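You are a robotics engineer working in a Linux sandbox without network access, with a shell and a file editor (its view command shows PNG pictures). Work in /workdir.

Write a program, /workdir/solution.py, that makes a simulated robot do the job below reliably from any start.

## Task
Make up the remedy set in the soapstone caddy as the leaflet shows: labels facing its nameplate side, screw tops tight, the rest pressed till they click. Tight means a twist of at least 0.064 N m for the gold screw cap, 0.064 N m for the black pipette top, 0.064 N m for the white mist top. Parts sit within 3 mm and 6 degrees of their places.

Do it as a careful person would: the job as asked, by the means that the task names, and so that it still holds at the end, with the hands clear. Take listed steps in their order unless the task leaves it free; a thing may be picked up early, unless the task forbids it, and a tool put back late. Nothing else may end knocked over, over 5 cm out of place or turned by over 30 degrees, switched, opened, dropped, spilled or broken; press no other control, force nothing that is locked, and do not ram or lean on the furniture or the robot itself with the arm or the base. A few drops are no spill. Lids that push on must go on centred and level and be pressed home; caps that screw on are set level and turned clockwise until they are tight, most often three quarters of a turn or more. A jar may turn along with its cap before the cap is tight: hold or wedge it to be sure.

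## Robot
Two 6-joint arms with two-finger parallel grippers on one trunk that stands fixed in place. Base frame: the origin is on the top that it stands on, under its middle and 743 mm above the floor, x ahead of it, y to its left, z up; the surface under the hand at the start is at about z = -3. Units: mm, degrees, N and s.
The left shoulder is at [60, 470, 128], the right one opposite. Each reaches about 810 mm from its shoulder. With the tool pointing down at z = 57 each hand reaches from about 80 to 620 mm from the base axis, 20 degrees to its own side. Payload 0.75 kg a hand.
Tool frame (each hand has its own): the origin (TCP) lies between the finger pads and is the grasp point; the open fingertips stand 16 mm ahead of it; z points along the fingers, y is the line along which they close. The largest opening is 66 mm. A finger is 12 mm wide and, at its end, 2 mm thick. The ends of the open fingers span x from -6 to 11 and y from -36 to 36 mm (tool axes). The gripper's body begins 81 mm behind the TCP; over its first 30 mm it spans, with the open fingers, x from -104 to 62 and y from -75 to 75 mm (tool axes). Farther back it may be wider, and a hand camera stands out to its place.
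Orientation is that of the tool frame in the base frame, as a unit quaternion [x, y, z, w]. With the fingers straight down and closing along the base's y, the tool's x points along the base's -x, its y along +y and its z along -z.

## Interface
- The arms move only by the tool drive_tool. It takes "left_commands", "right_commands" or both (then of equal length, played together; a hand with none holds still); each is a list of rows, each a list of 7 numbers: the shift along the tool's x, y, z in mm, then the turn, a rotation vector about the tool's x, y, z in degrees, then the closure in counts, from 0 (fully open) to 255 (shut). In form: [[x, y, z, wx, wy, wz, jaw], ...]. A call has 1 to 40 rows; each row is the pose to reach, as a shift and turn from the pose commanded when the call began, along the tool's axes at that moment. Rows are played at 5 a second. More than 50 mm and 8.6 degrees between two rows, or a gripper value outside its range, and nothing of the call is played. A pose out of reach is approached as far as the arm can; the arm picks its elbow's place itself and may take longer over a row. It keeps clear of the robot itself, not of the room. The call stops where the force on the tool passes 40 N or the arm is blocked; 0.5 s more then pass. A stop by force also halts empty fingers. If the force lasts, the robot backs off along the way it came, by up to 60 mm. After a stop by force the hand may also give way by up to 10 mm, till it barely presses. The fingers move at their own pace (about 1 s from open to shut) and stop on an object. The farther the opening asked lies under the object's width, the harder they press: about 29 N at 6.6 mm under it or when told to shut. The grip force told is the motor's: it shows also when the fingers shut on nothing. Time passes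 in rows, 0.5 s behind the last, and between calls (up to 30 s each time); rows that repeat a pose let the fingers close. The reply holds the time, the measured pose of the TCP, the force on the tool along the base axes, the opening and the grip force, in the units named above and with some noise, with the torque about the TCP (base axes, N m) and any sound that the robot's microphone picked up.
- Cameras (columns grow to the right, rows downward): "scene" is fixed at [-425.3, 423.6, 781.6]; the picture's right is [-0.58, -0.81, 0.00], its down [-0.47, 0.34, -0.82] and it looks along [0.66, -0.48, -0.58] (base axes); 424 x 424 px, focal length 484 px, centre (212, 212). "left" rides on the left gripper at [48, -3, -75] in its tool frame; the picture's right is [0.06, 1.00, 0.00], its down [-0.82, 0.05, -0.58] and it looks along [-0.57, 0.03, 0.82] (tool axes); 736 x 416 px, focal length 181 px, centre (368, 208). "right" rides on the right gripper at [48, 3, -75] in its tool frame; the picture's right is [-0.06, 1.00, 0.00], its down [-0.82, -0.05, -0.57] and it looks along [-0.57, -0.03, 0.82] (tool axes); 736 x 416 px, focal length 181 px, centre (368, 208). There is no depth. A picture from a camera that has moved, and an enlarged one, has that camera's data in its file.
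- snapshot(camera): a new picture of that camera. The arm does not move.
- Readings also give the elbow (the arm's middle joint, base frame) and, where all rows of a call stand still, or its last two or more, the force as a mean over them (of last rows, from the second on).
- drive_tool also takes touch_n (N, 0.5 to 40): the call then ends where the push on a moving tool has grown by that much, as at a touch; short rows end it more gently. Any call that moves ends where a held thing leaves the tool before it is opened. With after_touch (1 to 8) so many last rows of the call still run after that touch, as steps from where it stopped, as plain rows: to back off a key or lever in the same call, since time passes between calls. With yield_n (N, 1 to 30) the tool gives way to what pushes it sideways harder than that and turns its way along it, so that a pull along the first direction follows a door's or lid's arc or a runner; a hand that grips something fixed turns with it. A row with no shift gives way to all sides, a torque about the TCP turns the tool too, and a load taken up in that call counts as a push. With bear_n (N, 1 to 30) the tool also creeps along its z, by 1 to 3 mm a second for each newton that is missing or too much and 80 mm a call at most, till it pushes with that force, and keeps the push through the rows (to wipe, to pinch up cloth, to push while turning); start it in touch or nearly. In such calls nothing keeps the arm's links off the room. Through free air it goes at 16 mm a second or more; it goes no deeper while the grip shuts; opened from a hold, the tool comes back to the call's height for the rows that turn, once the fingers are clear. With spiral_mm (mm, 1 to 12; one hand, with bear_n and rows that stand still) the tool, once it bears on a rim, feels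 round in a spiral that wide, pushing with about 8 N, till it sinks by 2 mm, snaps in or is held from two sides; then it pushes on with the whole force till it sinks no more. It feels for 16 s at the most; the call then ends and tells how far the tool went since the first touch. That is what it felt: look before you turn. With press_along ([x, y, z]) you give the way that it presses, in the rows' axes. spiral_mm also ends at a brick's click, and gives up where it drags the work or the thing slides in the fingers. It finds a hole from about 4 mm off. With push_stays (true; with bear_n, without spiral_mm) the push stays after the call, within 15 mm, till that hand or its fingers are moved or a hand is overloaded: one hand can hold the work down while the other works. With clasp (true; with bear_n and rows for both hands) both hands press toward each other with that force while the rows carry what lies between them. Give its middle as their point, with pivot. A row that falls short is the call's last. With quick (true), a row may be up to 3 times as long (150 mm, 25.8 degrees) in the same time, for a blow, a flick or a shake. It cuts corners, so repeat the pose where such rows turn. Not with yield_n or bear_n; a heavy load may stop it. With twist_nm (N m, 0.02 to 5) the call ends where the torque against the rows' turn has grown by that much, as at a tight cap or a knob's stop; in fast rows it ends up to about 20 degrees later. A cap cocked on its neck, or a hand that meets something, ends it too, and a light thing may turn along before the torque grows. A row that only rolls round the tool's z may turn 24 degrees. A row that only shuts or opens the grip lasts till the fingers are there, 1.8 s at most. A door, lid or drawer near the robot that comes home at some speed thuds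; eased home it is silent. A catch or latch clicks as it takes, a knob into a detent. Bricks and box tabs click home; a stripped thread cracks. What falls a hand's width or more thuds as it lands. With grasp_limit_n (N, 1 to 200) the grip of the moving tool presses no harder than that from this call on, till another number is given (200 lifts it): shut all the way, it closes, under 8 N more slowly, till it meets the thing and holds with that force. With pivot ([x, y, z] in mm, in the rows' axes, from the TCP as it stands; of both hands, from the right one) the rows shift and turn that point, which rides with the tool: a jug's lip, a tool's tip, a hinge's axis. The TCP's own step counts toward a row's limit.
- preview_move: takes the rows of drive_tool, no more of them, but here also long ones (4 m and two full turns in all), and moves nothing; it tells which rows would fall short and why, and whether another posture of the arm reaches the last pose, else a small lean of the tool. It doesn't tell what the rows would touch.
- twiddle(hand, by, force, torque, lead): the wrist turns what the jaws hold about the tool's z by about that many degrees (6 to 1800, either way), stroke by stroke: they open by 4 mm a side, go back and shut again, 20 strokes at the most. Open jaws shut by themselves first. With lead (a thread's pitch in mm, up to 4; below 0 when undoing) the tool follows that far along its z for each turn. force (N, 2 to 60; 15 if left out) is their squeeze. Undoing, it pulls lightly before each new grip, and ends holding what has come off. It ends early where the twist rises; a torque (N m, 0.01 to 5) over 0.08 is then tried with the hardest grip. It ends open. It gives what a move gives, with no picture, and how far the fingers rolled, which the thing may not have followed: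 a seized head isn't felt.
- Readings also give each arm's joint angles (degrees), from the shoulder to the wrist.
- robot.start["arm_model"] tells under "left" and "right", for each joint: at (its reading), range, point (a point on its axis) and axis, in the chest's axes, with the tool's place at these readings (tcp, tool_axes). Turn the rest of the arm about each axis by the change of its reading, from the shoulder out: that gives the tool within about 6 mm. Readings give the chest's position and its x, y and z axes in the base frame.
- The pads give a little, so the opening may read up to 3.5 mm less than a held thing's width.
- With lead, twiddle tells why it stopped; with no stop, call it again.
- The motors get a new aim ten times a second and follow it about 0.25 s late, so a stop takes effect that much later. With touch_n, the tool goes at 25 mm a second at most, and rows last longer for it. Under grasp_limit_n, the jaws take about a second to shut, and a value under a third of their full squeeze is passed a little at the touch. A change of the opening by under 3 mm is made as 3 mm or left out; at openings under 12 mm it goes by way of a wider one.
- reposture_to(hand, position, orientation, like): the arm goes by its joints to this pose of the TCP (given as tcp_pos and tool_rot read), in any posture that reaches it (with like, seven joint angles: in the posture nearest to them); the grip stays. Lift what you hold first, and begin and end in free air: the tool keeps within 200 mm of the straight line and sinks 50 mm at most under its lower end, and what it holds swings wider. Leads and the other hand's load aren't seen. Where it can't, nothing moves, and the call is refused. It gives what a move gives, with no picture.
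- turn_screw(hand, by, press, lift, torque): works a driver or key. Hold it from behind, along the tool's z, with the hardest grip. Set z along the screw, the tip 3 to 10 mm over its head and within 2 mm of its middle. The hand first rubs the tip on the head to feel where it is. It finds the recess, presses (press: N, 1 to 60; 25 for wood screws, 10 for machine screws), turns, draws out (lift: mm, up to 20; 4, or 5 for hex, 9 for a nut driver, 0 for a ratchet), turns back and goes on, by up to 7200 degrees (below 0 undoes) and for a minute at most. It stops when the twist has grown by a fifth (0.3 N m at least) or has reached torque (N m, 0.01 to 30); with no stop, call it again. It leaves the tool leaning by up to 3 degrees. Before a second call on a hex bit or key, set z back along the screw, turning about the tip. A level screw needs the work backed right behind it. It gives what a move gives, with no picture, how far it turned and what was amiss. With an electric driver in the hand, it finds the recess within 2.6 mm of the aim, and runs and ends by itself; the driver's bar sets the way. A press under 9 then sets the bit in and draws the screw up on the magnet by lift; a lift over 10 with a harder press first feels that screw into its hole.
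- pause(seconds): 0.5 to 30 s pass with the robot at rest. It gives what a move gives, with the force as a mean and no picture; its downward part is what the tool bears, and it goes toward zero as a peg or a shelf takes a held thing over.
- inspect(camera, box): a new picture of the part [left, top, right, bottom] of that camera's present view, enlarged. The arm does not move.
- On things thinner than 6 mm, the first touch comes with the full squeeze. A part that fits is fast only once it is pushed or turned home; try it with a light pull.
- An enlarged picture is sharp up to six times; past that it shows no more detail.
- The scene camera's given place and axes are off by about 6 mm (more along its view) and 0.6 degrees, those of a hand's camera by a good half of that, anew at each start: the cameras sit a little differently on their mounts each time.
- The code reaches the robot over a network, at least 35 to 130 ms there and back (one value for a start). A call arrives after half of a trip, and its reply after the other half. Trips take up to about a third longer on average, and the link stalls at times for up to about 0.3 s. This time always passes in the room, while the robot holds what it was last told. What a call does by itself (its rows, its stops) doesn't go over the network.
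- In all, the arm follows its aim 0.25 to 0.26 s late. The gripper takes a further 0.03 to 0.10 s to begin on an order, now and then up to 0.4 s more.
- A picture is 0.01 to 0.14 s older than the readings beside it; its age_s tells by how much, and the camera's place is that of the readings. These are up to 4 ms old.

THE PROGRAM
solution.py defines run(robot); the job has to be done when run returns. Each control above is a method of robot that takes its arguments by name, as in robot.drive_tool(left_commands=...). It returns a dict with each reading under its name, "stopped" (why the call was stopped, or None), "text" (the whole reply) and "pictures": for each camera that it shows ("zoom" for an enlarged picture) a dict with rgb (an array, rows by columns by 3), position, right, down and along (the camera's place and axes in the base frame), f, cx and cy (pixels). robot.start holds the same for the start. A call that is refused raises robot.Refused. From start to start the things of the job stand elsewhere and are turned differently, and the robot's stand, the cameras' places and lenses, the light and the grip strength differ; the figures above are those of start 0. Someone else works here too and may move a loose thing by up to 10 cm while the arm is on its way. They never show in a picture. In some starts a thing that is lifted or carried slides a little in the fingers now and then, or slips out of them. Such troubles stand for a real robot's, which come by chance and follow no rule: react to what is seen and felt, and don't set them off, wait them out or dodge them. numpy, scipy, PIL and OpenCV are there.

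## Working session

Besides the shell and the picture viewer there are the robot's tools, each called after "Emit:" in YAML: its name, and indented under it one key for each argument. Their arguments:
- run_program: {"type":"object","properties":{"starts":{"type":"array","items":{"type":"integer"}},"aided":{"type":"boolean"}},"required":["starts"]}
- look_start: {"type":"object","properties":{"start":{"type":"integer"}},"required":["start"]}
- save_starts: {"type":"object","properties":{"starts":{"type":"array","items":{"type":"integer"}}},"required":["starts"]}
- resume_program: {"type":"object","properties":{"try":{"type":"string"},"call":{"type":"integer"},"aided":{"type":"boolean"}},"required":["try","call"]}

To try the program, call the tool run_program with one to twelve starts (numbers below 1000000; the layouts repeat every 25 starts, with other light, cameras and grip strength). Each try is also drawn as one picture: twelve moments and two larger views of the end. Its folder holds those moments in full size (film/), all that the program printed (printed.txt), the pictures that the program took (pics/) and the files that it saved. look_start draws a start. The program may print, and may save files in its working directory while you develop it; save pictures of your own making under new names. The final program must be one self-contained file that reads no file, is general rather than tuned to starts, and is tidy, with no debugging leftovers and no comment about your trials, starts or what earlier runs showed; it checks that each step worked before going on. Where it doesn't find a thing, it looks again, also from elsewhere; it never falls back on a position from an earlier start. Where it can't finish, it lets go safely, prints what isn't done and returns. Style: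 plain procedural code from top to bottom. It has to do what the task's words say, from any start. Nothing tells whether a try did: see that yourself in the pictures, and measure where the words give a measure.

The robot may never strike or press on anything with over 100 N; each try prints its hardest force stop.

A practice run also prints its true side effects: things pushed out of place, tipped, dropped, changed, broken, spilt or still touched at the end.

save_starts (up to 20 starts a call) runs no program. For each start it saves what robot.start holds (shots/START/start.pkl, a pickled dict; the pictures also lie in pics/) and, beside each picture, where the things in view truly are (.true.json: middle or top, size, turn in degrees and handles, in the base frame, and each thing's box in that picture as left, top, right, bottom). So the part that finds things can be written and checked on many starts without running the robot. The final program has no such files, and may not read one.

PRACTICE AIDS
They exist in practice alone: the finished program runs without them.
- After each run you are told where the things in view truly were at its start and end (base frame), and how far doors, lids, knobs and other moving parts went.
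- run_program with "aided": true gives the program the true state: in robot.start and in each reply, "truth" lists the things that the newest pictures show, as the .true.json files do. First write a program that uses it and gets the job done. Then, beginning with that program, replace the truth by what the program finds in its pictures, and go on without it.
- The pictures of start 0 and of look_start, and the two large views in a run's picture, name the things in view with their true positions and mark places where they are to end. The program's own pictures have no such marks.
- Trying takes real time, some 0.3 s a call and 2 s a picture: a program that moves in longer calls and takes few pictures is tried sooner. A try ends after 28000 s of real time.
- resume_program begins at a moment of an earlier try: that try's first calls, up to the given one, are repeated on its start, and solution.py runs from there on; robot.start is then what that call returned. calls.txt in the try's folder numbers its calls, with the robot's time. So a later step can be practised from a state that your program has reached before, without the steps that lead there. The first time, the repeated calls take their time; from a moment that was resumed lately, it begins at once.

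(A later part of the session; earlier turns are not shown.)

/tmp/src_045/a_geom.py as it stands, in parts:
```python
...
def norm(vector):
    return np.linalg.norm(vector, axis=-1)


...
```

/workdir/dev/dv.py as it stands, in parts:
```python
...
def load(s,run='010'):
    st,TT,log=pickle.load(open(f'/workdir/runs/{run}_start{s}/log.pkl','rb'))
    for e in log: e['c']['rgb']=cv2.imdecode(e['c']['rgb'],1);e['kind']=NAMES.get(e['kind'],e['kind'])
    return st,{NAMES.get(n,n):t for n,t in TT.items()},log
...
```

Emit:
run_program:
  starts: [501,502,503,504,505,507,509,511,512,513,514,515]

```text
start 501: the program ran to its end; ended at 1589 s after 1191 calls; force stops 0; side effects: none; picture: runs/046_start501/film.png
truly, at the start (base frame, mm): soapstone caddy middle [321.0, -105.0, 14.0], turned -92.0 degrees; blue square bottle middle [395.0, 239.0, 38.0], turned -92.0 degrees; green square bottle middle [515.0, 189.0, 30.0], turned -135.0 degrees; red square bottle middle [318.0, 239.0, 38.0], turned 161.0 degrees; open balm tin middle [313.0, 171.0, 17.0], turned -92.0 degrees; roller ball insert middle [340.0, -530.0, 4.0], turned -100.0 degrees; gold screw cap middle [545.0, -493.0, 9.0], turned -54.0 degrees; black pipette top middle [440.0, -217.0, 13.0], turned -158.0 degrees; white mist top middle [398.0, -374.0, 56.0], turned -90.0 degrees; red dust cap middle [361.0, -484.0, 18.0], turned -96.0 degrees; orange tin lid middle [300.0, -410.0, 11.0], turned -136.0 degrees; cap holder middle [356.0, -375.0, 28.0], turned -90.0 degrees; bottle board middle [353.0, 170.0, 1.0], turned -92.0 degrees; leaflet middle [617.0, -63.0, 129.0], turned -87.0 degrees
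truly, at the end (base frame, mm): soapstone caddy middle [321.0, -106.0, 14.0], turned -92.0 degrees; blue square bottle middle [323.0, -10.0, 41.0], turned -94.0 degrees; green square bottle middle [322.0, -69.0, 41.0], turned -93.0 degrees; red square bottle middle [320.0, -130.0, 41.0], turned -93.0 degrees; open balm tin middle [318.0, -198.0, 37.0], turned 11.0 degrees; gold screw cap middle [323.0, -10.0, 78.0], turned -6.0 degrees; black pipette top middle [322.0, -69.0, 60.0], turned 10.0 degrees; white mist top middle [320.0, -130.0, 58.0], turned 20.0 degrees; red dust cap middle [320.0, -130.0, 91.0], turned 54.0 degrees; orange tin lid middle [318.0, -198.0, 46.0], turned -178.0 degrees; yellow t-shirt middle [349.0, 451.0, 31.0], its own corners (two of the hem, then the upper outer ends) [[288.0, 448.0, -2.0], [345.0, 454.0, -2.0], [383.0, 358.0, -2.0], [305.0, 521.0, -2.0]], the middle of its top edge [432.0, 437.0, -2.0], 19% lying open; cap holder middle [356.0, -375.0, 28.0], turned -90.0 degrees; bottle board middle [353.0, 170.0, 1.0], turned -92.0 degrees; purple cloth middle [577.0, 312.0, 15.0], its own corners [[607.0, 352.0, -1.0], [647.0, 230.0, -3.0], [565.0, 336.0, 37.0], [535.0, 412.0, -3.0]], 27% lying open
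With the red bottle: stopped in row 8 (left hand): the held thing left the tool; the commanded pose is now the measured one
The remedy set is made up.

start 502: the program ran to its end; ended at 1709 s after 1268 calls; force stops 0; side effects: none; picture: runs/046_start502/film.png
truly, at the start (base frame, mm): soapstone caddy middle [299.0, -76.0, 12.0], turned -71.0 degrees; blue square bottle middle [350.0, 281.0, 36.0], turned -91.0 degrees; green square bottle middle [312.0, 127.0, 36.0], turned -105.0 degrees; red square bottle middle [269.0, 271.0, 36.0], turned 57.0 degrees; open balm tin middle [268.0, 213.0, 15.0], turned -91.0 degrees; roller ball insert middle [164.0, -346.0, 2.0], turned -104.0 degrees; gold screw cap middle [271.0, -262.0, 15.0], turned -161.0 degrees; black pipette top middle [244.0, -511.0, 11.0], turned -129.0 degrees; white mist top middle [313.0, -352.0, 54.0], turned -94.0 degrees; red dust cap middle [497.0, -345.0, 8.0], turned 61.0 degrees; orange tin lid middle [64.0, -172.0, 1.0], turned -31.0 degrees; leaflet middle [529.0, -45.0, 127.0], turned -97.0 degrees; cap holder middle [271.0, -349.0, 26.0], turned -94.0 degrees; bottle board middle [308.0, 212.0, -1.0], turned -91.0 degrees; purple cloth middle [540.0, 321.0, 13.0], its own corners [[572.0, 358.0, -3.0], [604.0, 234.0, -5.0], [530.0, 346.0, 35.0], [505.0, 423.0, -5.0]], 27% lying open; yellow t-shirt middle [322.0, 475.0, 29.0], its own corners (two of the hem, then the upper outer ends) [[261.0, 476.0, -4.0], [319.0, 478.0, -4.0], [350.0, 380.0, -4.0], [283.0, 548.0, -4.0]], the middle of its top edge [404.0, 455.0, -4.0], 19% lying open
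truly, at the end (base frame, mm): soapstone caddy middle [299.0, -76.0, 12.0], turned -71.0 degrees; blue square bottle middle [268.0, 15.0, 39.0], turned -74.0 degrees; green square bottle middle [287.0, -42.0, 39.0], turned -74.0 degrees; red square bottle middle [306.0, -99.0, 39.0], turned -73.0 degrees; open balm tin middle [329.0, -163.0, 35.0], turned -111.0 degrees; gold screw cap middle [268.0, 15.0, 76.0], turned 15.0 degrees; black pipette top middle [287.0, -42.0, 58.0], turned 3.0 degrees; white mist top middle [306.0, -99.0, 55.0], turned -178.0 degrees; red dust cap middle [306.0, -99.0, 89.0], turned 126.0 degrees; orange tin lid middle [329.0, -163.0, 44.0], turned -3.0 degrees; yellow t-shirt middle [322.0, 475.0, 29.0], its own corners (two of the hem, then the upper outer ends) [[261.0, 476.0, -4.0], [319.0, 478.0, -4.0], [350.0, 380.0, -4.0], [283.0, 548.0, -4.0]], the middle of its top edge [404.0, 455.0, -4.0], 19% lying open; cap holder middle [271.0, -349.0, 26.0], turned -94.0 degrees; bottle board middle [308.0, 212.0, -1.0], turned -91.0 degrees; purple cloth middle [540.0, 321.0, 13.0], its own corners [[572.0, 358.0, -3.0], [604.0, 234.0, -5.0], [530.0, 346.0, 35.0], [505.0, 423.0, -5.0]], 27% lying open
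With the blue bottle: stopped in row 7 (left hand): the held thing left the tool; the commanded pose is now the measured one
The remedy set is made up.

start 503: the program ran to its end; ended at 1447 s after 1067 calls; force stops 0; side effects: none; picture: runs/046_start503/film.png
truly, at the start (base frame, mm): soapstone caddy middle [371.0, -3.0, 16.0], turned -88.0 degrees; blue square bottle middle [375.0, 343.0, 40.0], turned -82.0 degrees; green square bottle middle [368.0, 197.0, 40.0], turned 50.0 degrees; red square bottle middle [478.0, 241.0, 14.0], turned 162.0 degrees; open balm tin middle [306.0, 262.0, 19.0], turned -82.0 degrees; roller ball insert middle [249.0, -352.0, 6.0], turned 174.0 degrees; gold screw cap middle [218.0, -52.0, 11.0], turned 99.0 degrees; black pipette top middle [287.0, -156.0, 11.0], turned -108.0 degrees; white mist top middle [408.0, -305.0, 58.0], turned -87.0 degrees; red dust cap middle [340.0, -207.0, 20.0], turned -129.0 degrees; orange tin lid middle [469.0, -492.0, 5.0], turned -128.0 degrees; cap holder middle [366.0, -307.0, 30.0], turned -87.0 degrees; bottle board middle [346.0, 268.0, 3.0], turned -82.0 degrees; leaflet middle [596.0, -16.0, 131.0], turned -86.0 degrees; purple cloth middle [558.0, 389.0, 17.0], its own corners [[586.0, 430.0, 1.0], [632.0, 309.0, -1.0], [545.0, 412.0, 39.0], [511.0, 486.0, -1.0]], 27% lying open; yellow t-shirt middle [324.0, 517.0, 33.0], its own corners (two of the hem, then the upper outer ends) [[263.0, 511.0, 0.0], [320.0, 520.0, 0.0], [362.0, 426.0, 0.0], [277.0, 585.0, 0.0]], the middle of its top edge [408.0, 507.0, 0.0], 19% lying open
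truly, at the end (base frame, mm): soapstone caddy middle [371.0, -3.0, 16.0], turned -88.0 degrees; blue square bottle middle [367.0, 93.0, 43.0], turned -90.0 degrees; green square bottle middle [369.0, 33.0, 43.0], turned -90.0 degrees; red square bottle middle [372.0, -27.0, 43.0], turned -89.0 degrees; open balm tin middle [374.0, -96.0, 39.0], turned -18.0 degrees; roller ball insert middle [367.0, 93.0, 80.0], turned -164.0 degrees; gold screw cap middle [367.0, 93.0, 80.0], turned 15.0 degrees; black pipette top middle [369.0, 33.0, 62.0], turned 1.0 degrees; white mist top middle [372.0, -27.0, 59.0], turned -60.0 degrees; red dust cap middle [372.0, -27.0, 93.0], turned 152.0 degrees; orange tin lid middle [374.0, -96.0, 48.0], turned 131.0 degrees; yellow t-shirt middle [324.0, 517.0, 33.0], its own corners (two of the hem, then the upper outer ends) [[263.0, 511.0, 0.0], [320.0, 520.0, 0.0], [362.0, 426.0, 0.0], [277.0, 585.0, 0.0]], the middle of its top edge [408.0, 507.0, 0.0], 19% lying open; cap holder middle [366.0, -307.0, 30.0], turned -87.0 degrees; bottle board middle [346.0, 268.0, 3.0], turned -82.0 degrees; purple cloth middle [558.0, 389.0, 17.0], its own corners [[586.0, 430.0, 1.0], [632.0, 309.0, -1.0], [545.0, 412.0, 39.0], [511.0, 486.0, -1.0]], 27% lying open; linen towel middle [-147.0, -585.0, 231.0], its own corners [[-5.0, -565.0, 93.0], [-280.0, -583.0, 96.0], [-280.0, -606.0, 145.0], [-6.0, -590.0, 148.0]], 7% lying open
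The remedy set is made up.

start 504: the program ran to its end; ended at 1672 s after 1173 calls; force stops 0; side effects: none; picture: runs/046_start504/film.png
truly, at the start (base frame, mm): soapstone caddy middle [366.0, -79.0, 10.0], turned -82.0 degrees; blue square bottle middle [390.0, 295.0, 34.0], turned -79.0 degrees; green square bottle middle [420.0, 358.0, 26.0], turned -74.0 degrees; red square bottle middle [444.0, 72.0, 8.0], turned -77.0 degrees; open balm tin middle [324.0, 211.0, 13.0], turned -79.0 degrees; roller ball insert middle [259.0, -193.0, 1.0], turned 130.0 degrees; gold screw cap middle [153.0, -116.0, 5.0], turned 57.0 degrees; black pipette top middle [460.0, -486.0, 5.0], turned -141.0 degrees; white mist top middle [408.0, -344.0, 52.0], turned -87.0 degrees; red dust cap middle [255.0, -509.0, 6.0], turned 153.0 degrees; orange tin lid middle [250.0, -113.0, -1.0], turned 149.0 degrees; bottle board middle [364.0, 219.0, -3.0], turned -79.0 degrees; cap holder middle [366.0, -347.0, 24.0], turned -87.0 degrees; leaflet middle [614.0, -53.0, 126.0], turned -96.0 degrees; purple cloth middle [568.0, 338.0, 11.0], its own corners [[597.0, 378.0, -5.0], [640.0, 257.0, -6.0], [556.0, 362.0, 33.0], [524.0, 437.0, -7.0]], 27% lying open; yellow t-shirt middle [338.0, 473.0, 27.0], its own corners (two of the hem, then the upper outer ends) [[277.0, 469.0, -5.0], [334.0, 476.0, -6.0], [374.0, 380.0, -6.0], [293.0, 542.0, -6.0]], the middle of its top edge [421.0, 460.0, -6.0], 19% lying open
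truly, at the end (base frame, mm): soapstone caddy middle [366.0, -80.0, 10.0], turned -82.0 degrees; blue square bottle middle [353.0, 16.0, 37.0], turned -84.0 degrees; green square bottle middle [361.0, -44.0, 37.0], turned -84.0 degrees; red square bottle middle [369.0, -103.0, 37.0], turned -83.0 degrees; open balm tin middle [379.0, -171.0, 33.0], turned 178.0 degrees; roller ball insert middle [353.0, 16.0, 74.0], turned 176.0 degrees; gold screw cap middle [353.0, 16.0, 74.0], turned -115.0 degrees; black pipette top middle [361.0, -44.0, 56.0], turned -9.0 degrees; white mist top middle [369.0, -103.0, 54.0], turned 79.0 degrees; red dust cap middle [369.0, -103.0, 87.0], turned -18.0 degrees; orange tin lid middle [379.0, -171.0, 42.0], turned 8.0 degrees; yellow t-shirt middle [338.0, 473.0, 27.0], its own corners (two of the hem, then the upper outer ends) [[277.0, 469.0, -5.0], [334.0, 476.0, -6.0], [374.0, 380.0, -6.0], [293.0, 542.0, -6.0]], the middle of its top edge [421.0, 460.0, -6.0], 19% lying open; cap holder middle [366.0, -347.0, 24.0], turned -87.0 degrees; bottle board middle [364.0, 219.0, -3.0], turned -79.0 degrees; purple cloth middle [568.0, 338.0, 11.0], its own corners [[597.0, 378.0, -5.0], [640.0, 257.0, -6.0], [556.0, 362.0, 33.0], [524.0, 437.0, -7.0]], 27% lying open
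With the red bottle: something is in the right hand's way
The remedy set is made up.

start 505: the program ran to its end; ended at 1443 s after 1114 calls; force stops 0; side effects: none; picture: runs/046_start505/film.png
truly, at the start (base frame, mm): soapstone caddy middle [349.0, -56.0, 15.0], turned -94.0 degrees; blue square bottle middle [382.0, 287.0, 39.0], turned -92.0 degrees; green square bottle middle [465.0, 271.0, 31.0], turned 88.0 degrees; red square bottle middle [446.0, -70.0, 31.0], turned 113.0 degrees; open balm tin middle [300.0, 220.0, 18.0], turned -92.0 degrees; roller ball insert middle [396.0, -525.0, 5.0], turned -114.0 degrees; gold screw cap middle [514.0, -375.0, 10.0], turned -66.0 degrees; black pipette top middle [247.0, -420.0, 14.0], turned -44.0 degrees; white mist top middle [397.0, -351.0, 57.0], turned -88.0 degrees; red dust cap middle [449.0, -188.0, 11.0], turned -18.0 degrees; orange tin lid middle [269.0, -298.0, 11.0], turned -14.0 degrees; cap holder middle [355.0, -352.0, 29.0], turned -88.0 degrees; bottle board middle [340.0, 219.0, 2.0], turned -92.0 degrees; leaflet middle [605.0, -29.0, 130.0], turned -85.0 degrees; purple cloth middle [558.0, 340.0, 16.0], its own corners [[587.0, 380.0, 0.0], [631.0, 259.0, -2.0], [546.0, 364.0, 38.0], [513.0, 438.0, -2.0]], 27% lying open; yellow t-shirt middle [327.0, 472.0, 32.0], its own corners (two of the hem, then the upper outer ends) [[266.0, 468.0, -1.0], [323.0, 475.0, -1.0], [363.0, 380.0, -1.0], [281.0, 541.0, -1.0]], the middle of its top edge [410.0, 461.0, -1.0], 19% lying open
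truly, at the end (base frame, mm): soapstone caddy middle [349.0, -56.0, 15.0], turned -94.0 degrees; blue square bottle middle [355.0, 40.0, 42.0], turned -96.0 degrees; green square bottle middle [351.0, -20.0, 42.0], turned -95.0 degrees; red square bottle middle [348.0, -80.0, 42.0], turned -95.0 degrees; open balm tin middle [344.0, -148.0, 38.0], turned 34.0 degrees; gold screw cap middle [355.0, 40.0, 79.0], turned 11.0 degrees; black pipette top middle [351.0, -20.0, 61.0], turned -21.0 degrees; white mist top middle [348.0, -80.0, 59.0], turned 23.0 degrees; red dust cap middle [348.0, -80.0, 92.0], turned 139.0 degrees; orange tin lid middle [344.0, -148.0, 47.0], turned -110.0 degrees; yellow t-shirt middle [327.0, 472.0, 32.0], its own corners (two of the hem, then the upper outer ends) [[266.0, 468.0, -1.0], [323.0, 475.0, -1.0], [363.0, 380.0, -1.0], [281.0, 541.0, -1.0]], the middle of its top edge [410.0, 461.0, -1.0], 19% lying open; cap holder middle [354.0, -352.0, 29.0], turned -88.0 degrees; bottle board middle [340.0, 218.0, 2.0], turned -92.0 degrees; purple cloth middle [558.0, 340.0, 16.0], its own corners [[587.0, 380.0, 0.0], [631.0, 259.0, -2.0], [546.0, 364.0, 38.0], [513.0, 438.0, -2.0]], 27% lying open
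With the pipette: row 3 (row 3: the arm would meet the robot's body; short by 3.0 mm and 0.0 degrees)
The remedy set is made up.

start 507: the program ran to its end; ended at 1430 s after 1111 calls; force stops 0; side effects: none; picture: runs/046_start507/film.png
truly, at the start (base frame, mm): soapstone caddy middle [312.0, -54.0, 12.0], turned -89.0 degrees; blue square bottle middle [347.0, 283.0, 36.0], turned -84.0 degrees; green square bottle middle [393.0, 35.0, 28.0], turned 46.0 degrees; red square bottle middle [428.0, -80.0, 28.0], turned -72.0 degrees; open balm tin middle [274.0, 206.0, 15.0], turned -84.0 degrees; roller ball insert middle [395.0, -205.0, 2.0], turned -14.0 degrees; gold screw cap middle [372.0, -417.0, 15.0], turned 56.0 degrees; black pipette top middle [209.0, -461.0, 12.0], turned -76.0 degrees; white mist top middle [396.0, -363.0, 54.0], turned -87.0 degrees; red dust cap middle [369.0, -226.0, 7.0], turned 3.0 degrees; orange tin lid middle [89.0, -164.0, 1.0], turned -171.0 degrees; yellow t-shirt middle [293.0, 474.0, 29.0], its own corners (two of the hem, then the upper outer ends) [[232.0, 469.0, -4.0], [289.0, 477.0, -4.0], [332.0, 383.0, -4.0], [246.0, 542.0, -4.0]], the middle of its top edge [377.0, 464.0, -4.0], 19% lying open; cap holder middle [354.0, -365.0, 26.0], turned -87.0 degrees; purple cloth middle [527.0, 346.0, 12.0], its own corners [[555.0, 387.0, -3.0], [601.0, 267.0, -5.0], [514.0, 370.0, 35.0], [480.0, 444.0, -5.0]], 27% lying open; bottle board middle [314.0, 210.0, -1.0], turned -84.0 degrees
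truly, at the end (base frame, mm): soapstone caddy middle [312.0, -54.0, 12.0], turned -89.0 degrees; blue square bottle middle [311.0, 42.0, 39.0], turned -92.0 degrees; green square bottle middle [312.0, -18.0, 39.0], turned -92.0 degrees; red square bottle middle [313.0, -77.0, 39.0], turned -90.0 degrees; open balm tin middle [313.0, -146.0, 35.0], turned 125.0 degrees; gold screw cap middle [311.0, 42.0, 76.0], turned 113.0 degrees; black pipette top middle [312.0, -18.0, 58.0], turned 14.0 degrees; white mist top middle [313.0, -77.0, 55.0], turned 139.0 degrees; red dust cap middle [313.0, -77.0, 89.0], turned -63.0 degrees; orange tin lid middle [313.0, -146.0, 44.0], turned -100.0 degrees; yellow t-shirt middle [293.0, 474.0, 29.0], its own corners (two of the hem, then the upper outer ends) [[232.0, 469.0, -4.0], [289.0, 477.0, -4.0], [332.0, 383.0, -4.0], [246.0, 542.0, -4.0]], the middle of its top edge [377.0, 464.0, -4.0], 19% lying open; cap holder middle [354.0, -365.0, 26.0], turned -87.0 degrees; bottle board middle [314.0, 210.0, -1.0], turned -84.0 degrees; purple cloth middle [527.0, 346.0, 12.0], its own corners [[555.0, 387.0, -3.0], [601.0, 267.0, -5.0], [514.0, 370.0, 35.0], [480.0, 444.0, -5.0]], 27% lying open
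The remedy set is made up.

start 509: the program ran to its end; ended at 1698 s after 1209 calls; force stops 0; side effects: none; picture: runs/046_start509/film.png
truly, at the start (base frame, mm): soapstone caddy middle [310.0, -79.0, 15.0], turned -110.0 degrees; blue square bottle middle [347.0, 294.0, 40.0], turned -83.0 degrees; green square bottle middle [316.0, 155.0, 40.0], turned 157.0 degrees; red square bottle middle [183.0, 268.0, 13.0], turned 114.0 degrees; open balm tin middle [277.0, 215.0, 18.0], turned -83.0 degrees; roller ball insert middle [306.0, -518.0, 6.0], turned -13.0 degrees; gold screw cap middle [358.0, -537.0, 11.0], turned -81.0 degrees; black pipette top middle [301.0, -295.0, 31.0], turned 102.0 degrees; white mist top middle [394.0, -341.0, 57.0], turned -89.0 degrees; red dust cap middle [232.0, -440.0, 11.0], turned 95.0 degrees; orange tin lid middle [314.0, -277.0, 12.0], turned -89.0 degrees; cap holder middle [352.0, -342.0, 29.0], turned -89.0 degrees; bottle board middle [317.0, 220.0, 2.0], turned -83.0 degrees; leaflet middle [601.0, -55.0, 131.0], turned -78.0 degrees
truly, at the end (base frame, mm): soapstone caddy middle [310.0, -79.0, 15.0], turned -110.0 degrees; blue square bottle middle [343.0, 11.0, 43.0], turned -113.0 degrees; green square bottle middle [322.0, -45.0, 43.0], turned -112.0 degrees; red square bottle middle [301.0, -101.0, 43.0], turned -112.0 degrees; open balm tin middle [278.0, -165.0, 38.0], turned 69.0 degrees; roller ball insert middle [343.0, 11.0, 80.0], turned -170.0 degrees; gold screw cap middle [343.0, 11.0, 79.0], turned -125.0 degrees; black pipette top middle [322.0, -45.0, 62.0], turned -22.0 degrees; white mist top middle [301.0, -101.0, 59.0], turned 95.0 degrees; red dust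 cap middle [301.0, -101.0, 93.0], turned 45.0 degrees; orange tin lid middle [278.0, -165.0, 48.0], turned 69.0 degrees; yellow t-shirt middle [294.0, 480.0, 33.0], its own corners (two of the hem, then the upper outer ends) [[233.0, 473.0, 0.0], [290.0, 482.0, 0.0], [333.0, 389.0, -1.0], [246.0, 547.0, -1.0]], the middle of its top edge [378.0, 470.0, 0.0], 19% lying open; cap holder middle [352.0, -342.0, 29.0], turned -89.0 degrees; bottle board middle [317.0, 220.0, 2.0], turned -83.0 degrees; purple cloth middle [529.0, 354.0, 16.0], its own corners [[556.0, 395.0, 1.0], [604.0, 275.0, -1.0], [516.0, 377.0, 39.0], [482.0, 451.0, -1.0]], 27% lying open
With the mist top: the mist top has slid too far in the fingers
The remedy set is made up.

start 511: the program ran to its end; ended at 1675 s after 1214 calls; force stops 0; side effects: none; picture: runs/046_start511/film.png
truly, at the start (base frame, mm): soapstone caddy middle [284.0, -56.0, 13.0], turned -98.0 degrees; blue square bottle middle [354.0, 316.0, 38.0], turned -93.0 degrees; green square bottle middle [285.0, 409.0, 16.0], turned 154.0 degrees; red square bottle middle [422.0, 200.0, 11.0], turned 126.0 degrees; open balm tin middle [270.0, 250.0, 16.0], turned -93.0 degrees; roller ball insert middle [483.0, -329.0, 4.0], turned -51.0 degrees; gold screw cap middle [516.0, -358.0, 9.0], turned 137.0 degrees; black pipette top middle [221.0, -418.0, 9.0], turned 120.0 degrees; white mist top middle [375.0, -324.0, 55.0], turned -88.0 degrees; red dust cap middle [385.0, -45.0, 9.0], turned 119.0 degrees; orange tin lid middle [209.0, -259.0, 2.0], turned 111.0 degrees; bottle board middle [310.0, 248.0, 0.0], turned -93.0 degrees; leaflet middle [598.0, -54.0, 129.0], turned -85.0 degrees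; cap holder middle [333.0, -326.0, 27.0], turned -88.0 degrees; purple cloth middle [531.0, 368.0, 14.0], its own corners [[559.0, 409.0, -1.0], [604.0, 288.0, -3.0], [518.0, 392.0, 37.0], [485.0, 466.0, -3.0]], 27% lying open
truly, at the end (base frame, mm): soapstone caddy middle [284.0, -56.0, 13.0], turned -98.0 degrees; blue square bottle middle [298.0, 39.0, 41.0], turned -100.0 degrees; green square bottle middle [289.0, -20.0, 41.0], turned -100.0 degrees; red square bottle middle [281.0, -80.0, 41.0], turned -100.0 degrees; open balm tin middle [272.0, -148.0, 36.0], turned -26.0 degrees; roller ball insert middle [298.0, 39.0, 78.0], turned 127.0 degrees; gold screw cap middle [298.0, 39.0, 77.0], turned 5.0 degrees; black pipette top middle [289.0, -20.0, 60.0], turned -25.0 degrees; white mist top middle [281.0, -80.0, 57.0], turned -143.0 degrees; red dust cap middle [281.0, -80.0, 91.0], turned -129.0 degrees; orange tin lid middle [272.0, -148.0, 46.0], turned 53.0 degrees; yellow t-shirt middle [299.0, 499.0, 30.0], its own corners (two of the hem, then the upper outer ends) [[237.0, 494.0, -2.0], [294.0, 502.0, -2.0], [335.0, 407.0, -3.0], [252.0, 567.0, -3.0]], the middle of its top edge [382.0, 488.0, -2.0], 19% lying open; cap holder middle [333.0, -326.0, 27.0], turned -88.0 degrees; bottle board middle [310.0, 248.0, 0.0], turned -93.0 degrees; purple cloth middle [531.0, 368.0, 14.0], its own corners [[559.0, 409.0, -1.0], [604.0, 288.0, -3.0], [518.0, 392.0, 37.0], [485.0, 466.0, -3.0]], 27% lying open
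With the tin: stopped in row 8 (left hand): the held thing left the tool; the commanded pose is now the measured one
The remedy set is made up.

start 512: the program ran to its end; ended at 1734 s after 1262 calls; force stops 0; side effects: none; picture: runs/046_start512/film.png
truly, at the start (base frame, mm): soapstone caddy middle [286.0, -95.0, 12.0], turned -106.0 degrees; blue square bottle middle [351.0, 263.0, 37.0], turned -91.0 degrees; green square bottle middle [424.0, 157.0, 29.0], turned 134.0 degrees; red square bottle middle [398.0, 53.0, 29.0], turned 163.0 degrees; open balm tin middle [269.0, 195.0, 15.0], turned -91.0 degrees; roller ball insert middle [190.0, -360.0, 3.0], turned 39.0 degrees; gold screw cap middle [292.0, -431.0, 15.0], turned 138.0 degrees; black pipette top middle [420.0, -442.0, 8.0], turned 142.0 degrees; white mist top middle [341.0, -357.0, 54.0], turned -91.0 degrees; red dust cap middle [328.0, -559.0, 8.0], turned -65.0 degrees; orange tin lid middle [401.0, -504.0, 1.0], turned -174.0 degrees; cap holder middle [299.0, -356.0, 26.0], turned -91.0 degrees; bottle board middle [309.0, 194.0, -1.0], turned -91.0 degrees; leaflet middle [563.0, -112.0, 128.0], turned -96.0 degrees
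truly, at the end (base frame, mm): soapstone caddy middle [286.0, -95.0, 12.0], turned -106.0 degrees; blue square bottle middle [314.0, -3.0, 40.0], turned -109.0 degrees; green square bottle middle [297.0, -60.0, 40.0], turned -109.0 degrees; red square bottle middle [280.0, -118.0, 40.0], turned -108.0 degrees; open balm tin middle [261.0, -183.0, 35.0], turned 54.0 degrees; roller ball insert middle [314.0, -3.0, 76.0], turned 153.0 degrees; gold screw cap middle [314.0, -3.0, 76.0], turned 40.0 degrees; black pipette top middle [297.0, -60.0, 58.0], turned -4.0 degrees; white mist top middle [280.0, -118.0, 56.0], turned -124.0 degrees; red dust cap middle [280.0, -118.0, 89.0], turned -15.0 degrees; orange tin lid middle [261.0, -183.0, 44.0], turned -147.0 degrees; yellow t-shirt middle [314.0, 459.0, 30.0], its own corners (two of the hem, then the upper outer ends) [[253.0, 458.0, -3.0], [310.0, 462.0, -4.0], [345.0, 365.0, -4.0], [272.0, 531.0, -4.0]], the middle of its top edge [397.0, 443.0, -3.0], 19% lying open; cap holder middle [298.0, -357.0, 26.0], turned -91.0 degrees; bottle board middle [309.0, 194.0, -1.0], turned -91.0 degrees; purple cloth middle [538.0, 315.0, 13.0], its own corners [[568.0, 354.0, -3.0], [606.0, 230.0, -4.0], [527.0, 339.0, 35.0], [498.0, 415.0, -4.0]], 27% lying open
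With the red bottle: something is in the right hand's way
With the gold cap: the gold cap is no longer where it was
The remedy set is made up.

start 513: the program ran to its end; ended at 2100 s after 2372 calls; force stops 0; side effects: none; picture: runs/046_start513/film.png
truly, at the start (base frame, mm): soapstone caddy middle [345.0, -132.0, 15.0], turned -92.0 degrees; blue square bottle middle [403.0, 255.0, 40.0], turned -92.0 degrees; green square bottle middle [370.0, 36.0, 13.0], turned -151.0 degrees; red square bottle middle [432.0, 88.0, 40.0], turned 14.0 degrees; open balm tin middle [321.0, 188.0, 18.0], turned -92.0 degrees; roller ball insert middle [239.0, -542.0, 6.0], turned 49.0 degrees; gold screw cap middle [290.0, -539.0, 10.0], turned 109.0 degrees; black pipette top middle [247.0, -144.0, 11.0], turned 56.0 degrees; white mist top middle [360.0, -391.0, 57.0], turned -93.0 degrees; red dust cap middle [431.0, -442.0, 11.0], turned -48.0 degrees; orange tin lid middle [132.0, -190.0, 4.0], turned -127.0 degrees; yellow t-shirt middle [363.0, 436.0, 33.0], its own corners (two of the hem, then the upper outer ends) [[302.0, 437.0, 0.0], [359.0, 439.0, 0.0], [391.0, 341.0, -1.0], [323.0, 508.0, -1.0]], the middle of its top edge [445.0, 417.0, 0.0], 19% lying open; cap holder middle [318.0, -388.0, 29.0], turned -93.0 degrees; purple cloth middle [582.0, 284.0, 16.0], its own corners [[614.0, 321.0, 1.0], [647.0, 197.0, -1.0], [571.0, 308.0, 38.0], [546.0, 386.0, -1.0]], 27% lying open; bottle board middle [361.0, 187.0, 2.0], turned -92.0 degrees; leaflet middle [589.0, -146.0, 131.0], turned -104.0 degrees
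truly, at the end (base frame, mm): soapstone caddy middle [345.0, -132.0, 15.0], turned -92.0 degrees; blue square bottle middle [350.0, -37.0, 43.0], turned -92.0 degrees; green square bottle middle [347.0, -96.0, 43.0], turned -95.0 degrees; red square bottle middle [344.0, -157.0, 43.0], turned -93.0 degrees; open balm tin middle [342.0, -224.0, 38.0], turned 113.0 degrees; roller ball insert middle [172.0, -502.0, 6.0], turned -3.0 degrees; gold screw cap middle [290.0, -539.0, 10.0], turned 109.0 degrees; black pipette top middle [347.0, -96.0, 61.0], turned -77.0 degrees; white mist top middle [344.0, -157.0, 59.0], turned -172.0 degrees; red dust cap middle [344.0, -157.0, 93.0], turned 57.0 degrees; orange tin lid middle [342.0, -224.0, 47.0], turned -80.0 degrees; yellow t-shirt middle [363.0, 436.0, 33.0], its own corners (two of the hem, then the upper outer ends) [[302.0, 437.0, 0.0], [359.0, 439.0, 0.0], [391.0, 341.0, -1.0], [323.0, 508.0, -1.0]], the middle of its top edge [445.0, 417.0, 0.0], 19% lying open; cap holder middle [318.0, -388.0, 29.0], turned -93.0 degrees; bottle board middle [361.0, 187.0, 2.0], turned -92.0 degrees; purple cloth middle [582.0, 284.0, 16.0], its own corners [[614.0, 321.0, 1.0], [647.0, 197.0, -1.0], [571.0, 308.0, 38.0], [546.0, 386.0, -1.0]], 27% lying open
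With the roller: the roller is no longer where it was
With the roller: there is no room to reach the roller
With the roller: there is no room to reach the roller
With the roller: there is no room to reach the roller
With the roller: there is no room to reach the roller
With the roller: there is no room to reach the roller
With the roller: there is no room to reach the roller
With the roller: there is no room to reach the roller
With the roller: there is no room to reach the roller
With the roller: there is no room to reach the roller
With the roller: there is no room to reach the roller
With the roller: there is no room to reach the roller
With the roller: there is no room to reach the roller
With the roller: there is no room to reach the roller
With the roller: there is no room to reach the roller
With the roller: there is no room to reach the roller
With the roller: there is no room to reach the roller
With the roller: there is no room to reach the roller
Not done: roller, gold cap

start 514: the program ran to its end; ended at 1551 s after 1133 calls; force stops 0; side effects: none; picture: runs/046_start514/film.png
truly, at the start (base frame, mm): soapstone caddy middle [308.0, -105.0, 15.0], turned -93.0 degrees; blue square bottle middle [415.0, 232.0, 40.0], turned -90.0 degrees; green square bottle middle [430.0, -11.0, 32.0], turned -105.0 degrees; red square bottle middle [255.0, 269.0, 13.0], turned 167.0 degrees; open balm tin middle [335.0, 162.0, 18.0], turned -90.0 degrees; roller ball insert middle [215.0, -383.0, 6.0], turned -123.0 degrees; gold screw cap middle [457.0, -378.0, 11.0], turned -141.0 degrees; black pipette top middle [352.0, -446.0, 31.0], turned 163.0 degrees; white mist top middle [351.0, -380.0, 57.0], turned -97.0 degrees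; red dust cap middle [118.0, -184.0, 11.0], turned 27.0 degrees; orange tin lid middle [377.0, -552.0, 4.0], turned 154.0 degrees; yellow t-shirt middle [404.0, 445.0, 33.0], its own corners (two of the hem, then the upper outer ends) [[344.0, 449.0, 0.0], [401.0, 448.0, 0.0], [427.0, 348.0, -1.0], [369.0, 520.0, -1.0]], the middle of its top edge [485.0, 421.0, 0.0], 19% lying open; purple cloth middle [614.0, 279.0, 16.0], its own corners [[648.0, 315.0, 1.0], [673.0, 189.0, -1.0], [605.0, 305.0, 39.0], [584.0, 383.0, -1.0]], 27% lying open; cap holder middle [309.0, -375.0, 29.0], turned -97.0 degrees; bottle board middle [375.0, 162.0, 2.0], turned -90.0 degrees; leaflet middle [562.0, -137.0, 131.0], turned -98.0 degrees
truly, at the end (base frame, mm): soapstone caddy middle [308.0, -105.0, 15.0], turned -93.0 degrees; blue square bottle middle [313.0, -9.0, 43.0], turned -95.0 degrees; green square bottle middle [310.0, -69.0, 43.0], turned -95.0 degrees; red square bottle middle [307.0, -129.0, 43.0], turned -95.0 degrees; open balm tin middle [304.0, -198.0, 38.0], turned 82.0 degrees; gold screw cap middle [313.0, -9.0, 79.0], turned 11.0 degrees; black pipette top middle [310.0, -69.0, 62.0], turned -2.0 degrees; white mist top middle [307.0, -129.0, 59.0], turned 143.0 degrees; red dust cap middle [307.0, -129.0, 93.0], turned 65.0 degrees; orange tin lid middle [304.0, -198.0, 48.0], turned 56.0 degrees; cap holder middle [309.0, -375.0, 29.0], turned -97.0 degrees; yellow t-shirt middle [404.0, 445.0, 33.0], its own corners (two of the hem, then the upper outer ends) [[344.0, 449.0, 0.0], [401.0, 448.0, 0.0], [427.0, 348.0, -1.0], [369.0, 520.0, -1.0]], the middle of its top edge [485.0, 421.0, 0.0], 19% lying open; bottle board middle [375.0, 162.0, 2.0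], turned -90.0 degrees
The remedy set is made up.

start 515: the program ran to its end; ended at 1568 s after 1151 calls; force stops 0; side effects: none; picture: runs/046_start515/film.png
truly, at the start (base frame, mm): soapstone caddy middle [334.0, -113.0, 14.0], turned -94.0 degrees; blue square bottle middle [378.0, 237.0, 38.0], turned -92.0 degrees; green square bottle middle [289.0, 233.0, 38.0], turned -30.0 degrees; red square bottle middle [528.0, 145.0, 30.0], turned -127.0 degrees; open balm tin middle [295.0, 171.0, 17.0], turned -92.0 degrees; roller ball insert middle [329.0, -449.0, 12.0], turned 89.0 degrees; gold screw cap middle [162.0, -296.0, 9.0], turned 145.0 degrees; black pipette top middle [315.0, -559.0, 13.0], turned -60.0 degrees; white mist top middle [369.0, -390.0, 56.0], turned -95.0 degrees; red dust cap middle [429.0, -117.0, 10.0], turned 109.0 degrees; orange tin lid middle [146.0, -186.0, 3.0], turned -117.0 degrees; bottle board middle [335.0, 169.0, 1.0], turned -92.0 degrees; cap holder middle [327.0, -386.0, 28.0], turned -95.0 degrees; leaflet middle [584.0, -124.0, 129.0], turned -90.0 degrees; purple cloth middle [565.0, 286.0, 15.0], its own corners [[596.0, 324.0, -1.0], [632.0, 200.0, -3.0], [554.0, 311.0, 37.0], [527.0, 387.0, -3.0]], 27% lying open; yellow t-shirt middle [343.0, 434.0, 31.0], its own corners (two of the hem, then the upper outer ends) [[282.0, 434.0, -2.0], [340.0, 437.0, -2.0], [374.0, 340.0, -2.0], [303.0, 506.0, -2.0]], the middle of its top edge [426.0, 417.0, -2.0], 19% lying open
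truly, at the end (base frame, mm): soapstone caddy middle [334.0, -113.0, 14.0], turned -94.0 degrees; blue square bottle middle [341.0, -18.0, 41.0], turned -96.0 degrees; green square bottle middle [337.0, -77.0, 41.0], turned -96.0 degrees; red square bottle middle [333.0, -137.0, 41.0], turned -95.0 degrees; open balm tin middle [327.0, -206.0, 37.0], turned 98.0 degrees; gold screw cap middle [341.0, -18.0, 78.0], turned 10.0 degrees; black pipette top middle [337.0, -77.0, 60.0], turned 9.0 degrees; white mist top middle [333.0, -137.0, 58.0], turned -4.0 degrees; red dust cap middle [333.0, -137.0, 91.0], turned 179.0 degrees; orange tin lid middle [327.0, -206.0, 46.0], turned 158.0 degrees; yellow t-shirt middle [343.0, 434.0, 31.0], its own corners (two of the hem, then the upper outer ends) [[282.0, 434.0, -2.0], [340.0, 437.0, -2.0], [374.0, 340.0, -2.0], [303.0, 506.0, -2.0]], the middle of its top edge [426.0, 417.0, -2.0], 19% lying open; cap holder middle [326.0, -386.0, 28.0], turned -95.0 degrees; bottle board middle [335.0, 169.0, 1.0], turned -92.0 degrees; purple cloth middle [565.0, 286.0, 15.0], its own corners [[596.0, 324.0, -1.0], [632.0, 200.0, -3.0], [554.0, 311.0, 37.0], [527.0, 387.0, -3.0]], 27% lying open
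The remedy set is made up.
```

```bash
cd /workdir; cd runs/046_start513; ls pics | wc -l; ls pics | head -5; cat pics/$(ls pics | grep json | sed -n 70p); cat /workdir/dev/mont.py; cat /tmp/full.py; cat /workdir/dev/h.py
```

```text
432
000_left.json
000_left.png
000_right.json
000_right.png
000_scene.json
{"position": [242.6, -135.8, 322.6], "right": [-0.0742, -0.9971, 0.0195], "down": [-0.9792, 0.0766, 0.188], "along": [-0.189, -0.0051, -0.982], "f": 305.1, "cx": 368.0, "cy": 351.1, "age_s": 0.114}import sys,cv2,numpy as np
def mont(ims,cols,out,scale=1):
    ims=[cv2.imread(i) if isinstance(i,str) else i for i in ims]
    if scale!=1: ims=[cv2.resize(i,None,fx=scale,fy=scale,interpolation=cv2.INTER_CUBIC if scale>1 else cv2.INTER_AREA) for i in ims]
    h=max(i.shape[0] for i in ims);w=max(i.shape[1] for i in ims)
    rows=(len(ims)+cols-1)//cols
    M=np.zeros((rows*h,cols*w,3),np.uint8)
    for k,i in enumerate(ims):
        M[k//cols*h:k//cols*h+i.shape[0],k%cols*w:k%cols*w+i.shape[1]]=i
    cv2.imwrite(out,M)
if __name__=='__main__':
    mont(sys.argv[4:],int(sys.argv[2]),sys.argv[1],float(sys.argv[3]))
import sys; sys.path.insert(0,'/workdir/dev')
from h import *
def run(robot):
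    full(robot)
"""dev harness: logging proxy, checkpoints, overlays"""
from dv import *
import os,traceback
LOG=[None];N=[0];TR={};LAST={};PIC=[0]
def log(*a):
    if LOG[0] is None: LOG[0]=open('log.txt','w')
    print(N[0],*a,file=LOG[0],flush=True)
STD=('_tcp_pos','_tool_rot','_contact_force','_ft_torque','_width','_grip_force','_joint angles','_elbow','chest position','chest axes','time_s','text','pictures','truth')
class Proxy:
    def __init__(s,r): s.r=r;s.start=r.start;s.Refused=r.Refused
    def __getattr__(s,k):
        f=getattr(s.r,k)
        def g(**a):
            r=f(**a);N[0]+=1
            for t in r.get('truth') or []: TR[NAMES.get(t['name'],t['name'])]=t
            if k=='preview_move' and 'fall short' in r['text']: log('  pv',len(list(a.values())[0]),r['text'][:230])
            if k not in ('inspect','preview_move'):
                LAST.update(r)
                x={q:v for q,v in r.items() if v is not None and not q.endswith(STD) and 'mean' not in q and 'allow a turn' not in q and 'stops so' not in q and 'stopped i' not in q}
                if x: log('  reply',k,x)
            return r
        return g
def wrapf(name,post=None,pre=None):
    f=getattr(core,name)
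    def g(*a,**k):
        if pre: pre(*a,**k)
        r=f(*a,**k)
        try:
            if post: post(r,*a,**k)
        except Exception: log('HOOKERR',name,traceback.format_exc()[-200:])
        return r
    setattr(core,name,g);globals()[name]=g
def P(T): return '%s t%.1f'%(T[:3,3].round(1),tilt(T))
def save(tag,ims):
    PIC[0]+=1;os.makedirs('o',exist_ok=True);mont(ims,len(ims),'o/%04d_%s.jpg'%(N[0],tag.replace(' ','')))
def dump(tag,parts,prior,res,views):
    os.makedirs('d',exist_ok=True)
    pickle.dump((parts,prior,res,[dict(camera=v['camera'],focal=v['focal'],centre=v['centre'],rgb=cv2.imencode('.jpg',np.uint8(v['rgb']),[1,98])[1],open=cv2.imencode('.png',np.uint8(v['open']))[1]) for v in views]),open('d/%04d_%s.pkl'%(N[0],tag),'wb'))
def undump(f):
    d=pickle.load(open(f,'rb'))
    for v in d[3]: v.update(rgb=np.float32(cv2.imdecode(v['rgb'],1)),open=np.float32(cv2.imdecode(v['open'],0)),slopes={})
    return d
def truth_of(n):
    t=TR.get(n);return (t['centre'],t['yaw'],t['tilt']) if t else None
def rel(n):
    t,c=TR.get(n),TR.get('caddy')
    if t and c: return (apply(inverse(standing(*c['centre'],c['yaw'])),t['centre']).round(1),wrap(t['yaw']-c['yaw']),t['tilt'])
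def full(robot,ck=None,only=None):
    p=start(robot,ck)
    try:
        if ck:
            for n in only or SEATS:
                if n not in fitted and SEATS[n][0] in fitted and core.install(n): fitted.append(n)
            core.let_go();[core.park(h) for h in HANDS]
        else: core.run(p)
    except Exception: log('CRASH',traceback.format_exc())
    for n in SEATS: log('FINAL',n,n in fitted,rel(n))
def hook():
    def pfit(r,parts,frame,views,*a,**k):
        c=sys._getframe(2).f_code.co_name
        if c in ('approach','sight_caddy','height_over_seat','find_caddy'):
            pp={parts:np.eye(4)} if isinstance(parts,str) else parts
            log('  fit',c,'%.2f'%r[1],difference(r[0],frame).round(1))
            save(c,[draw(v,[(n,r[0]@p) for n,p in pp.items()],crop=1.3 if len(pp)<2 else 1) for v in views])
            dump(c,parts,frame,r[0],views)
    wrapf('fit',pfit)
    def ph(r,h,n):
        pl=arms[h]['holds'][n];v=LAST['view'];log('  hold',n,'%.2f'%r[1],difference(r[0],pl).round(1));save('hold',[draw(v,[(n,r[0])],crop=1.3)]);dump('measure_hold',n,pl,r[0],[v])
    wrapf('sighted_hold',ph);wrapf('snap',lambda r,*a:LAST.update(view=r))
    def pref(r,names,views):
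        n=names;names=[n];log('  refine',names,'%.2f'%r,apply(things[n],BOUNDS[n].mean(0)).round(1),'t%.1f'%tilt(things[n]),'true',truth_of(n))
        save('refine_'+n,[draw(v,[(m,things[m]) for m in names[::-1]],crop=1.6) for v in views])
        dump('refine',names,None,dict(things),views)
    wrapf('refine',pref)
    wrapf('plan_move',lambda r,n,*a:log('plan',n,'NONE') if r is None else log('plan',n,r[0],'direct' if r[3] else 'stage',r[2][:3,3].round(),'leans',(180-tilt(things[n]@r[1])).round(),(180-tilt(r[2]@r[1])).round()))
    wrapf('plan_shove',lambda r,n:log('DRAG',n,r[0],P(things[n]@r[1]),r[2].round()))
    wrapf('settle',lambda r,h,t,p,*a:log('  settle',(apply(tool_now(h),p)-apply(t,p)).round(2),difference(tool_now(h),t)[3:].round(1)))
    wrapf('lower',lambda r,h,t,*a:log('  lower',difference(tool_now(h),t).round(1),LAST[h+'_contact_force']))
    wrapf('set_jaw',lambda r,h,w,**k:log('  jaw',w,arms[h]['width'],LAST[h+'_grip_force'],P(tool_now(h))))
    wrapf('overlook',lambda r,h:dump('overlook',h,None,dict(things),r))
    wrapf('height_over_seat',lambda r,n,*a:log('SEAT',n,r and round(r,1),difference(things[n],seat(n)).round(1),'true',rel(n)))
    wrapf('install',lambda r,n:log('INSTALLED',n,r,'cpu %d'%time.process_time()),lambda n:checkpoint(n))
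    wrapf('calibrate',lambda r:log('CAL',r))
    wrapf('screw',lambda r,n,t:log('SCREW',n,r,len(t),' '.join('%d'%(100*x) for x in t[-12:]),'med',np.median(t)))
    wrapf('bear',lambda r,h,q,F:F>2 and log('  bear',F,r,difference(tool_now(h),tool_pose(h,q))[:3].round(1),LAST[h+'_contact_force']))
    core.print=lambda *a:log('PRINT',*a)
    wrapf('allowed',lambda r,h,T,*a:r or log('  not allowed',joints_for(h,T).round()))
    wrapf('find_part',lambda r,n,*a:log('  find',n,P(things[n]) if n in things else None))
def watch(hand,point,dist=170):
    """put this hand's camera at a low side view of point"""
    az,sl,ro=np.mgrid[0:360:15,60:85:5,0:360:30].reshape(3,-1);q=joints_for(hand,vantages(point,dist,az,sl,ro));other=HANDS[hand==HANDS[0]]
    c=-sl+.3*abs(wrap(2*(az-heading(tool_now(other)[:3,0])))/2);q=q[np.argsort(c)];q=q[joint_room(q)>2]
    ok=np.minimum(*clearance(hand,q,66,obstacles(hand,margin=22)))>20;arms[hand]['jaw']=0;travel(hand,q[ok.argmax()])
def peek(hand,point,tag,r=22):
    v=snap(hand,point+r*np.r_[np.eye(3),-np.eye(3)]);save('peek_'+tag,[np.uint8(np.clip(v['rgb'][:,160:576,::-1]*1.3,0,255))]);return v
def checkpoint(tag):
    pickle.dump((arm_error,things,fitted,arms,{k:v for k,v in state.items() if k!='robot'}),open('ck_%d.pkl'%N[0],'wb'));log('CHECKPOINT',tag)
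def start(robot,ck=None):
    hook();p=Proxy(robot)
    if ck:
        run,n=ck;a,t,f,ar,st=pickle.load(open(f'/workdir/runs/{run}/ck_{n}.pkl','rb'));N[0]=n
        arm_error.update(a);things.update(t);fitted[:]=f;state.update(st);state['robot']=p
        for h in ar: arms[h].update(ar[h])
    return p
def inject(robot,p=.65):
    rng=np.random.default_rng(int(abs(sum(robot.start['left_tcp_pos'])*10)));left={};oput,ocmd=core.put,core.command;cur=[None]
    def put(hand,name,*a):
        if name not in left: left[name]=int(rng.integers(3,42)) if rng.random()<p else 10**9
        cur[0]=name
        try: return oput(hand,name,*a)
        finally: cur[0]=None
    def cmd(hand,C):
        n=cur[0]
        if n and n in arms[hand]['holds']:
            if left[n]<len(C):
                k=min(left[n],36);left[n]=10**9;C=np.array(list(C[:k+3]));R=rows_for(hand,C)
                for r in R[hand+'_commands'][k:]: r[6]=jaw_for(GRIPS[n][1]+12)
                take_readings(state['robot'].drive_tool(**R));arms[hand]['command']=C[-1];take_readings(state['robot'].pause(seconds=1))
                raise RuntimeError('INJECTED drop at %s'%P(tool_now(hand)))
            left[n]-=len(C)
        return ocmd(hand,C)
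    core.put,core.command=put,cmd
```

```bash
cd /workdir/runs/046_start513; cat > /tmp/where.py <<'E'
import sys,json,glob,numpy as np
d=sys.argv[1];P=np.array(eval(sys.argv[2]),float)
for f in sorted(glob.glob(d+'/pics/*zoom*.json')):
    j=json.load(open(f));v=P-np.array(j['position']);z=v@j['along']
    if z<=0: continue
    u=j['cx']+j['f']*(v@j['right'])/z;w=j['cy']+j['f']*(v@j['down'])/z
    if 0<u<736 and 0<w<416 and np.linalg.norm(v)<float(sys.argv[3]): print(f.split('/')[-1][:-5],np.round(j['position']),int(j['f']),int(u),int(w))
E
ls pics | sed -n 7,9p; python3 /tmp/where.py . "(172,-502,6)" 400 | head -20; echo; python3 /tmp/where.py . "(239,-542,6)" 400 | head
```

```text
006_zoom.json
006_zoom.png
011_zoom.json
1082_zoom [ 191. -594.  162.] 799 371 146
1088_zoom [ 242. -397.  138.] 869 379 163
1170_zoom [ 130. -535.  179.] 783 328 182
1175_zoom [ 241. -396.  143.] 826 347 207
122_zoom [ 210. -448.  331.] 305 304 171
1256_zoom [ 130. -536.  179.] 782 329 181
1261_zoom [ 296. -462.  141.] 852 350 162
1344_zoom [ 130. -536.  181.] 796 329 179
1348_zoom [ 273. -424.  141.] 806 334 183
1428_zoom [ 130. -536.  179.] 791 327 178
1432_zoom [ 274. -425.  141.] 808 340 186
1515_zoom [ 132. -536.  181.] 796 309 199
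1519_zoom [ 273. -424.  141.] 799 336 184
1604_zoom [ 129. -536.  178.] 787 329 180
1608_zoom [ 273. -425.  142.] 808 335 184
1689_zoom [ 129. -535.  180.] 782 331 180
1693_zoom [ 296. -462.  140.] 852 352 161
1776_zoom [ 192. -594.  161.] 799 370 145
1782_zoom [ 243. -398.  138.] 874 380 165
1862_zoom [ 131. -535.  182.] 799 310 199

122_zoom [ 210. -448.  331.] 305 275 250
125_zoom [ 320. -467.  335.] 305 260 38
437_zoom [ 290. -625.  161.] 791 358 167
441_zoom [ 221. -420.  138.] 831 374 230
450_zoom [ 274. -509.  137.] 1030 405 229
467_zoom [ 255. -604.  178.] 799 422 195
471_zoom [ 224. -416.  138.] 964 422 175
475_zoom [ 139. -536.  308.] 305 352 190
479_zoom [ 299. -445.  307.] 305 361 190
484_zoom [ 297. -634.  306.] 305 357 168
```

```bash
cd /workdir/runs/046_start513/pics; python3 /workdir/dev/mont.py /workdir/v/r513.png 2 .8 441_zoom.png 450_zoom.png 475_zoom.png 1170_zoom.png 1261_zoom.png 1082_zoom.png
```

```text
(no output)
```

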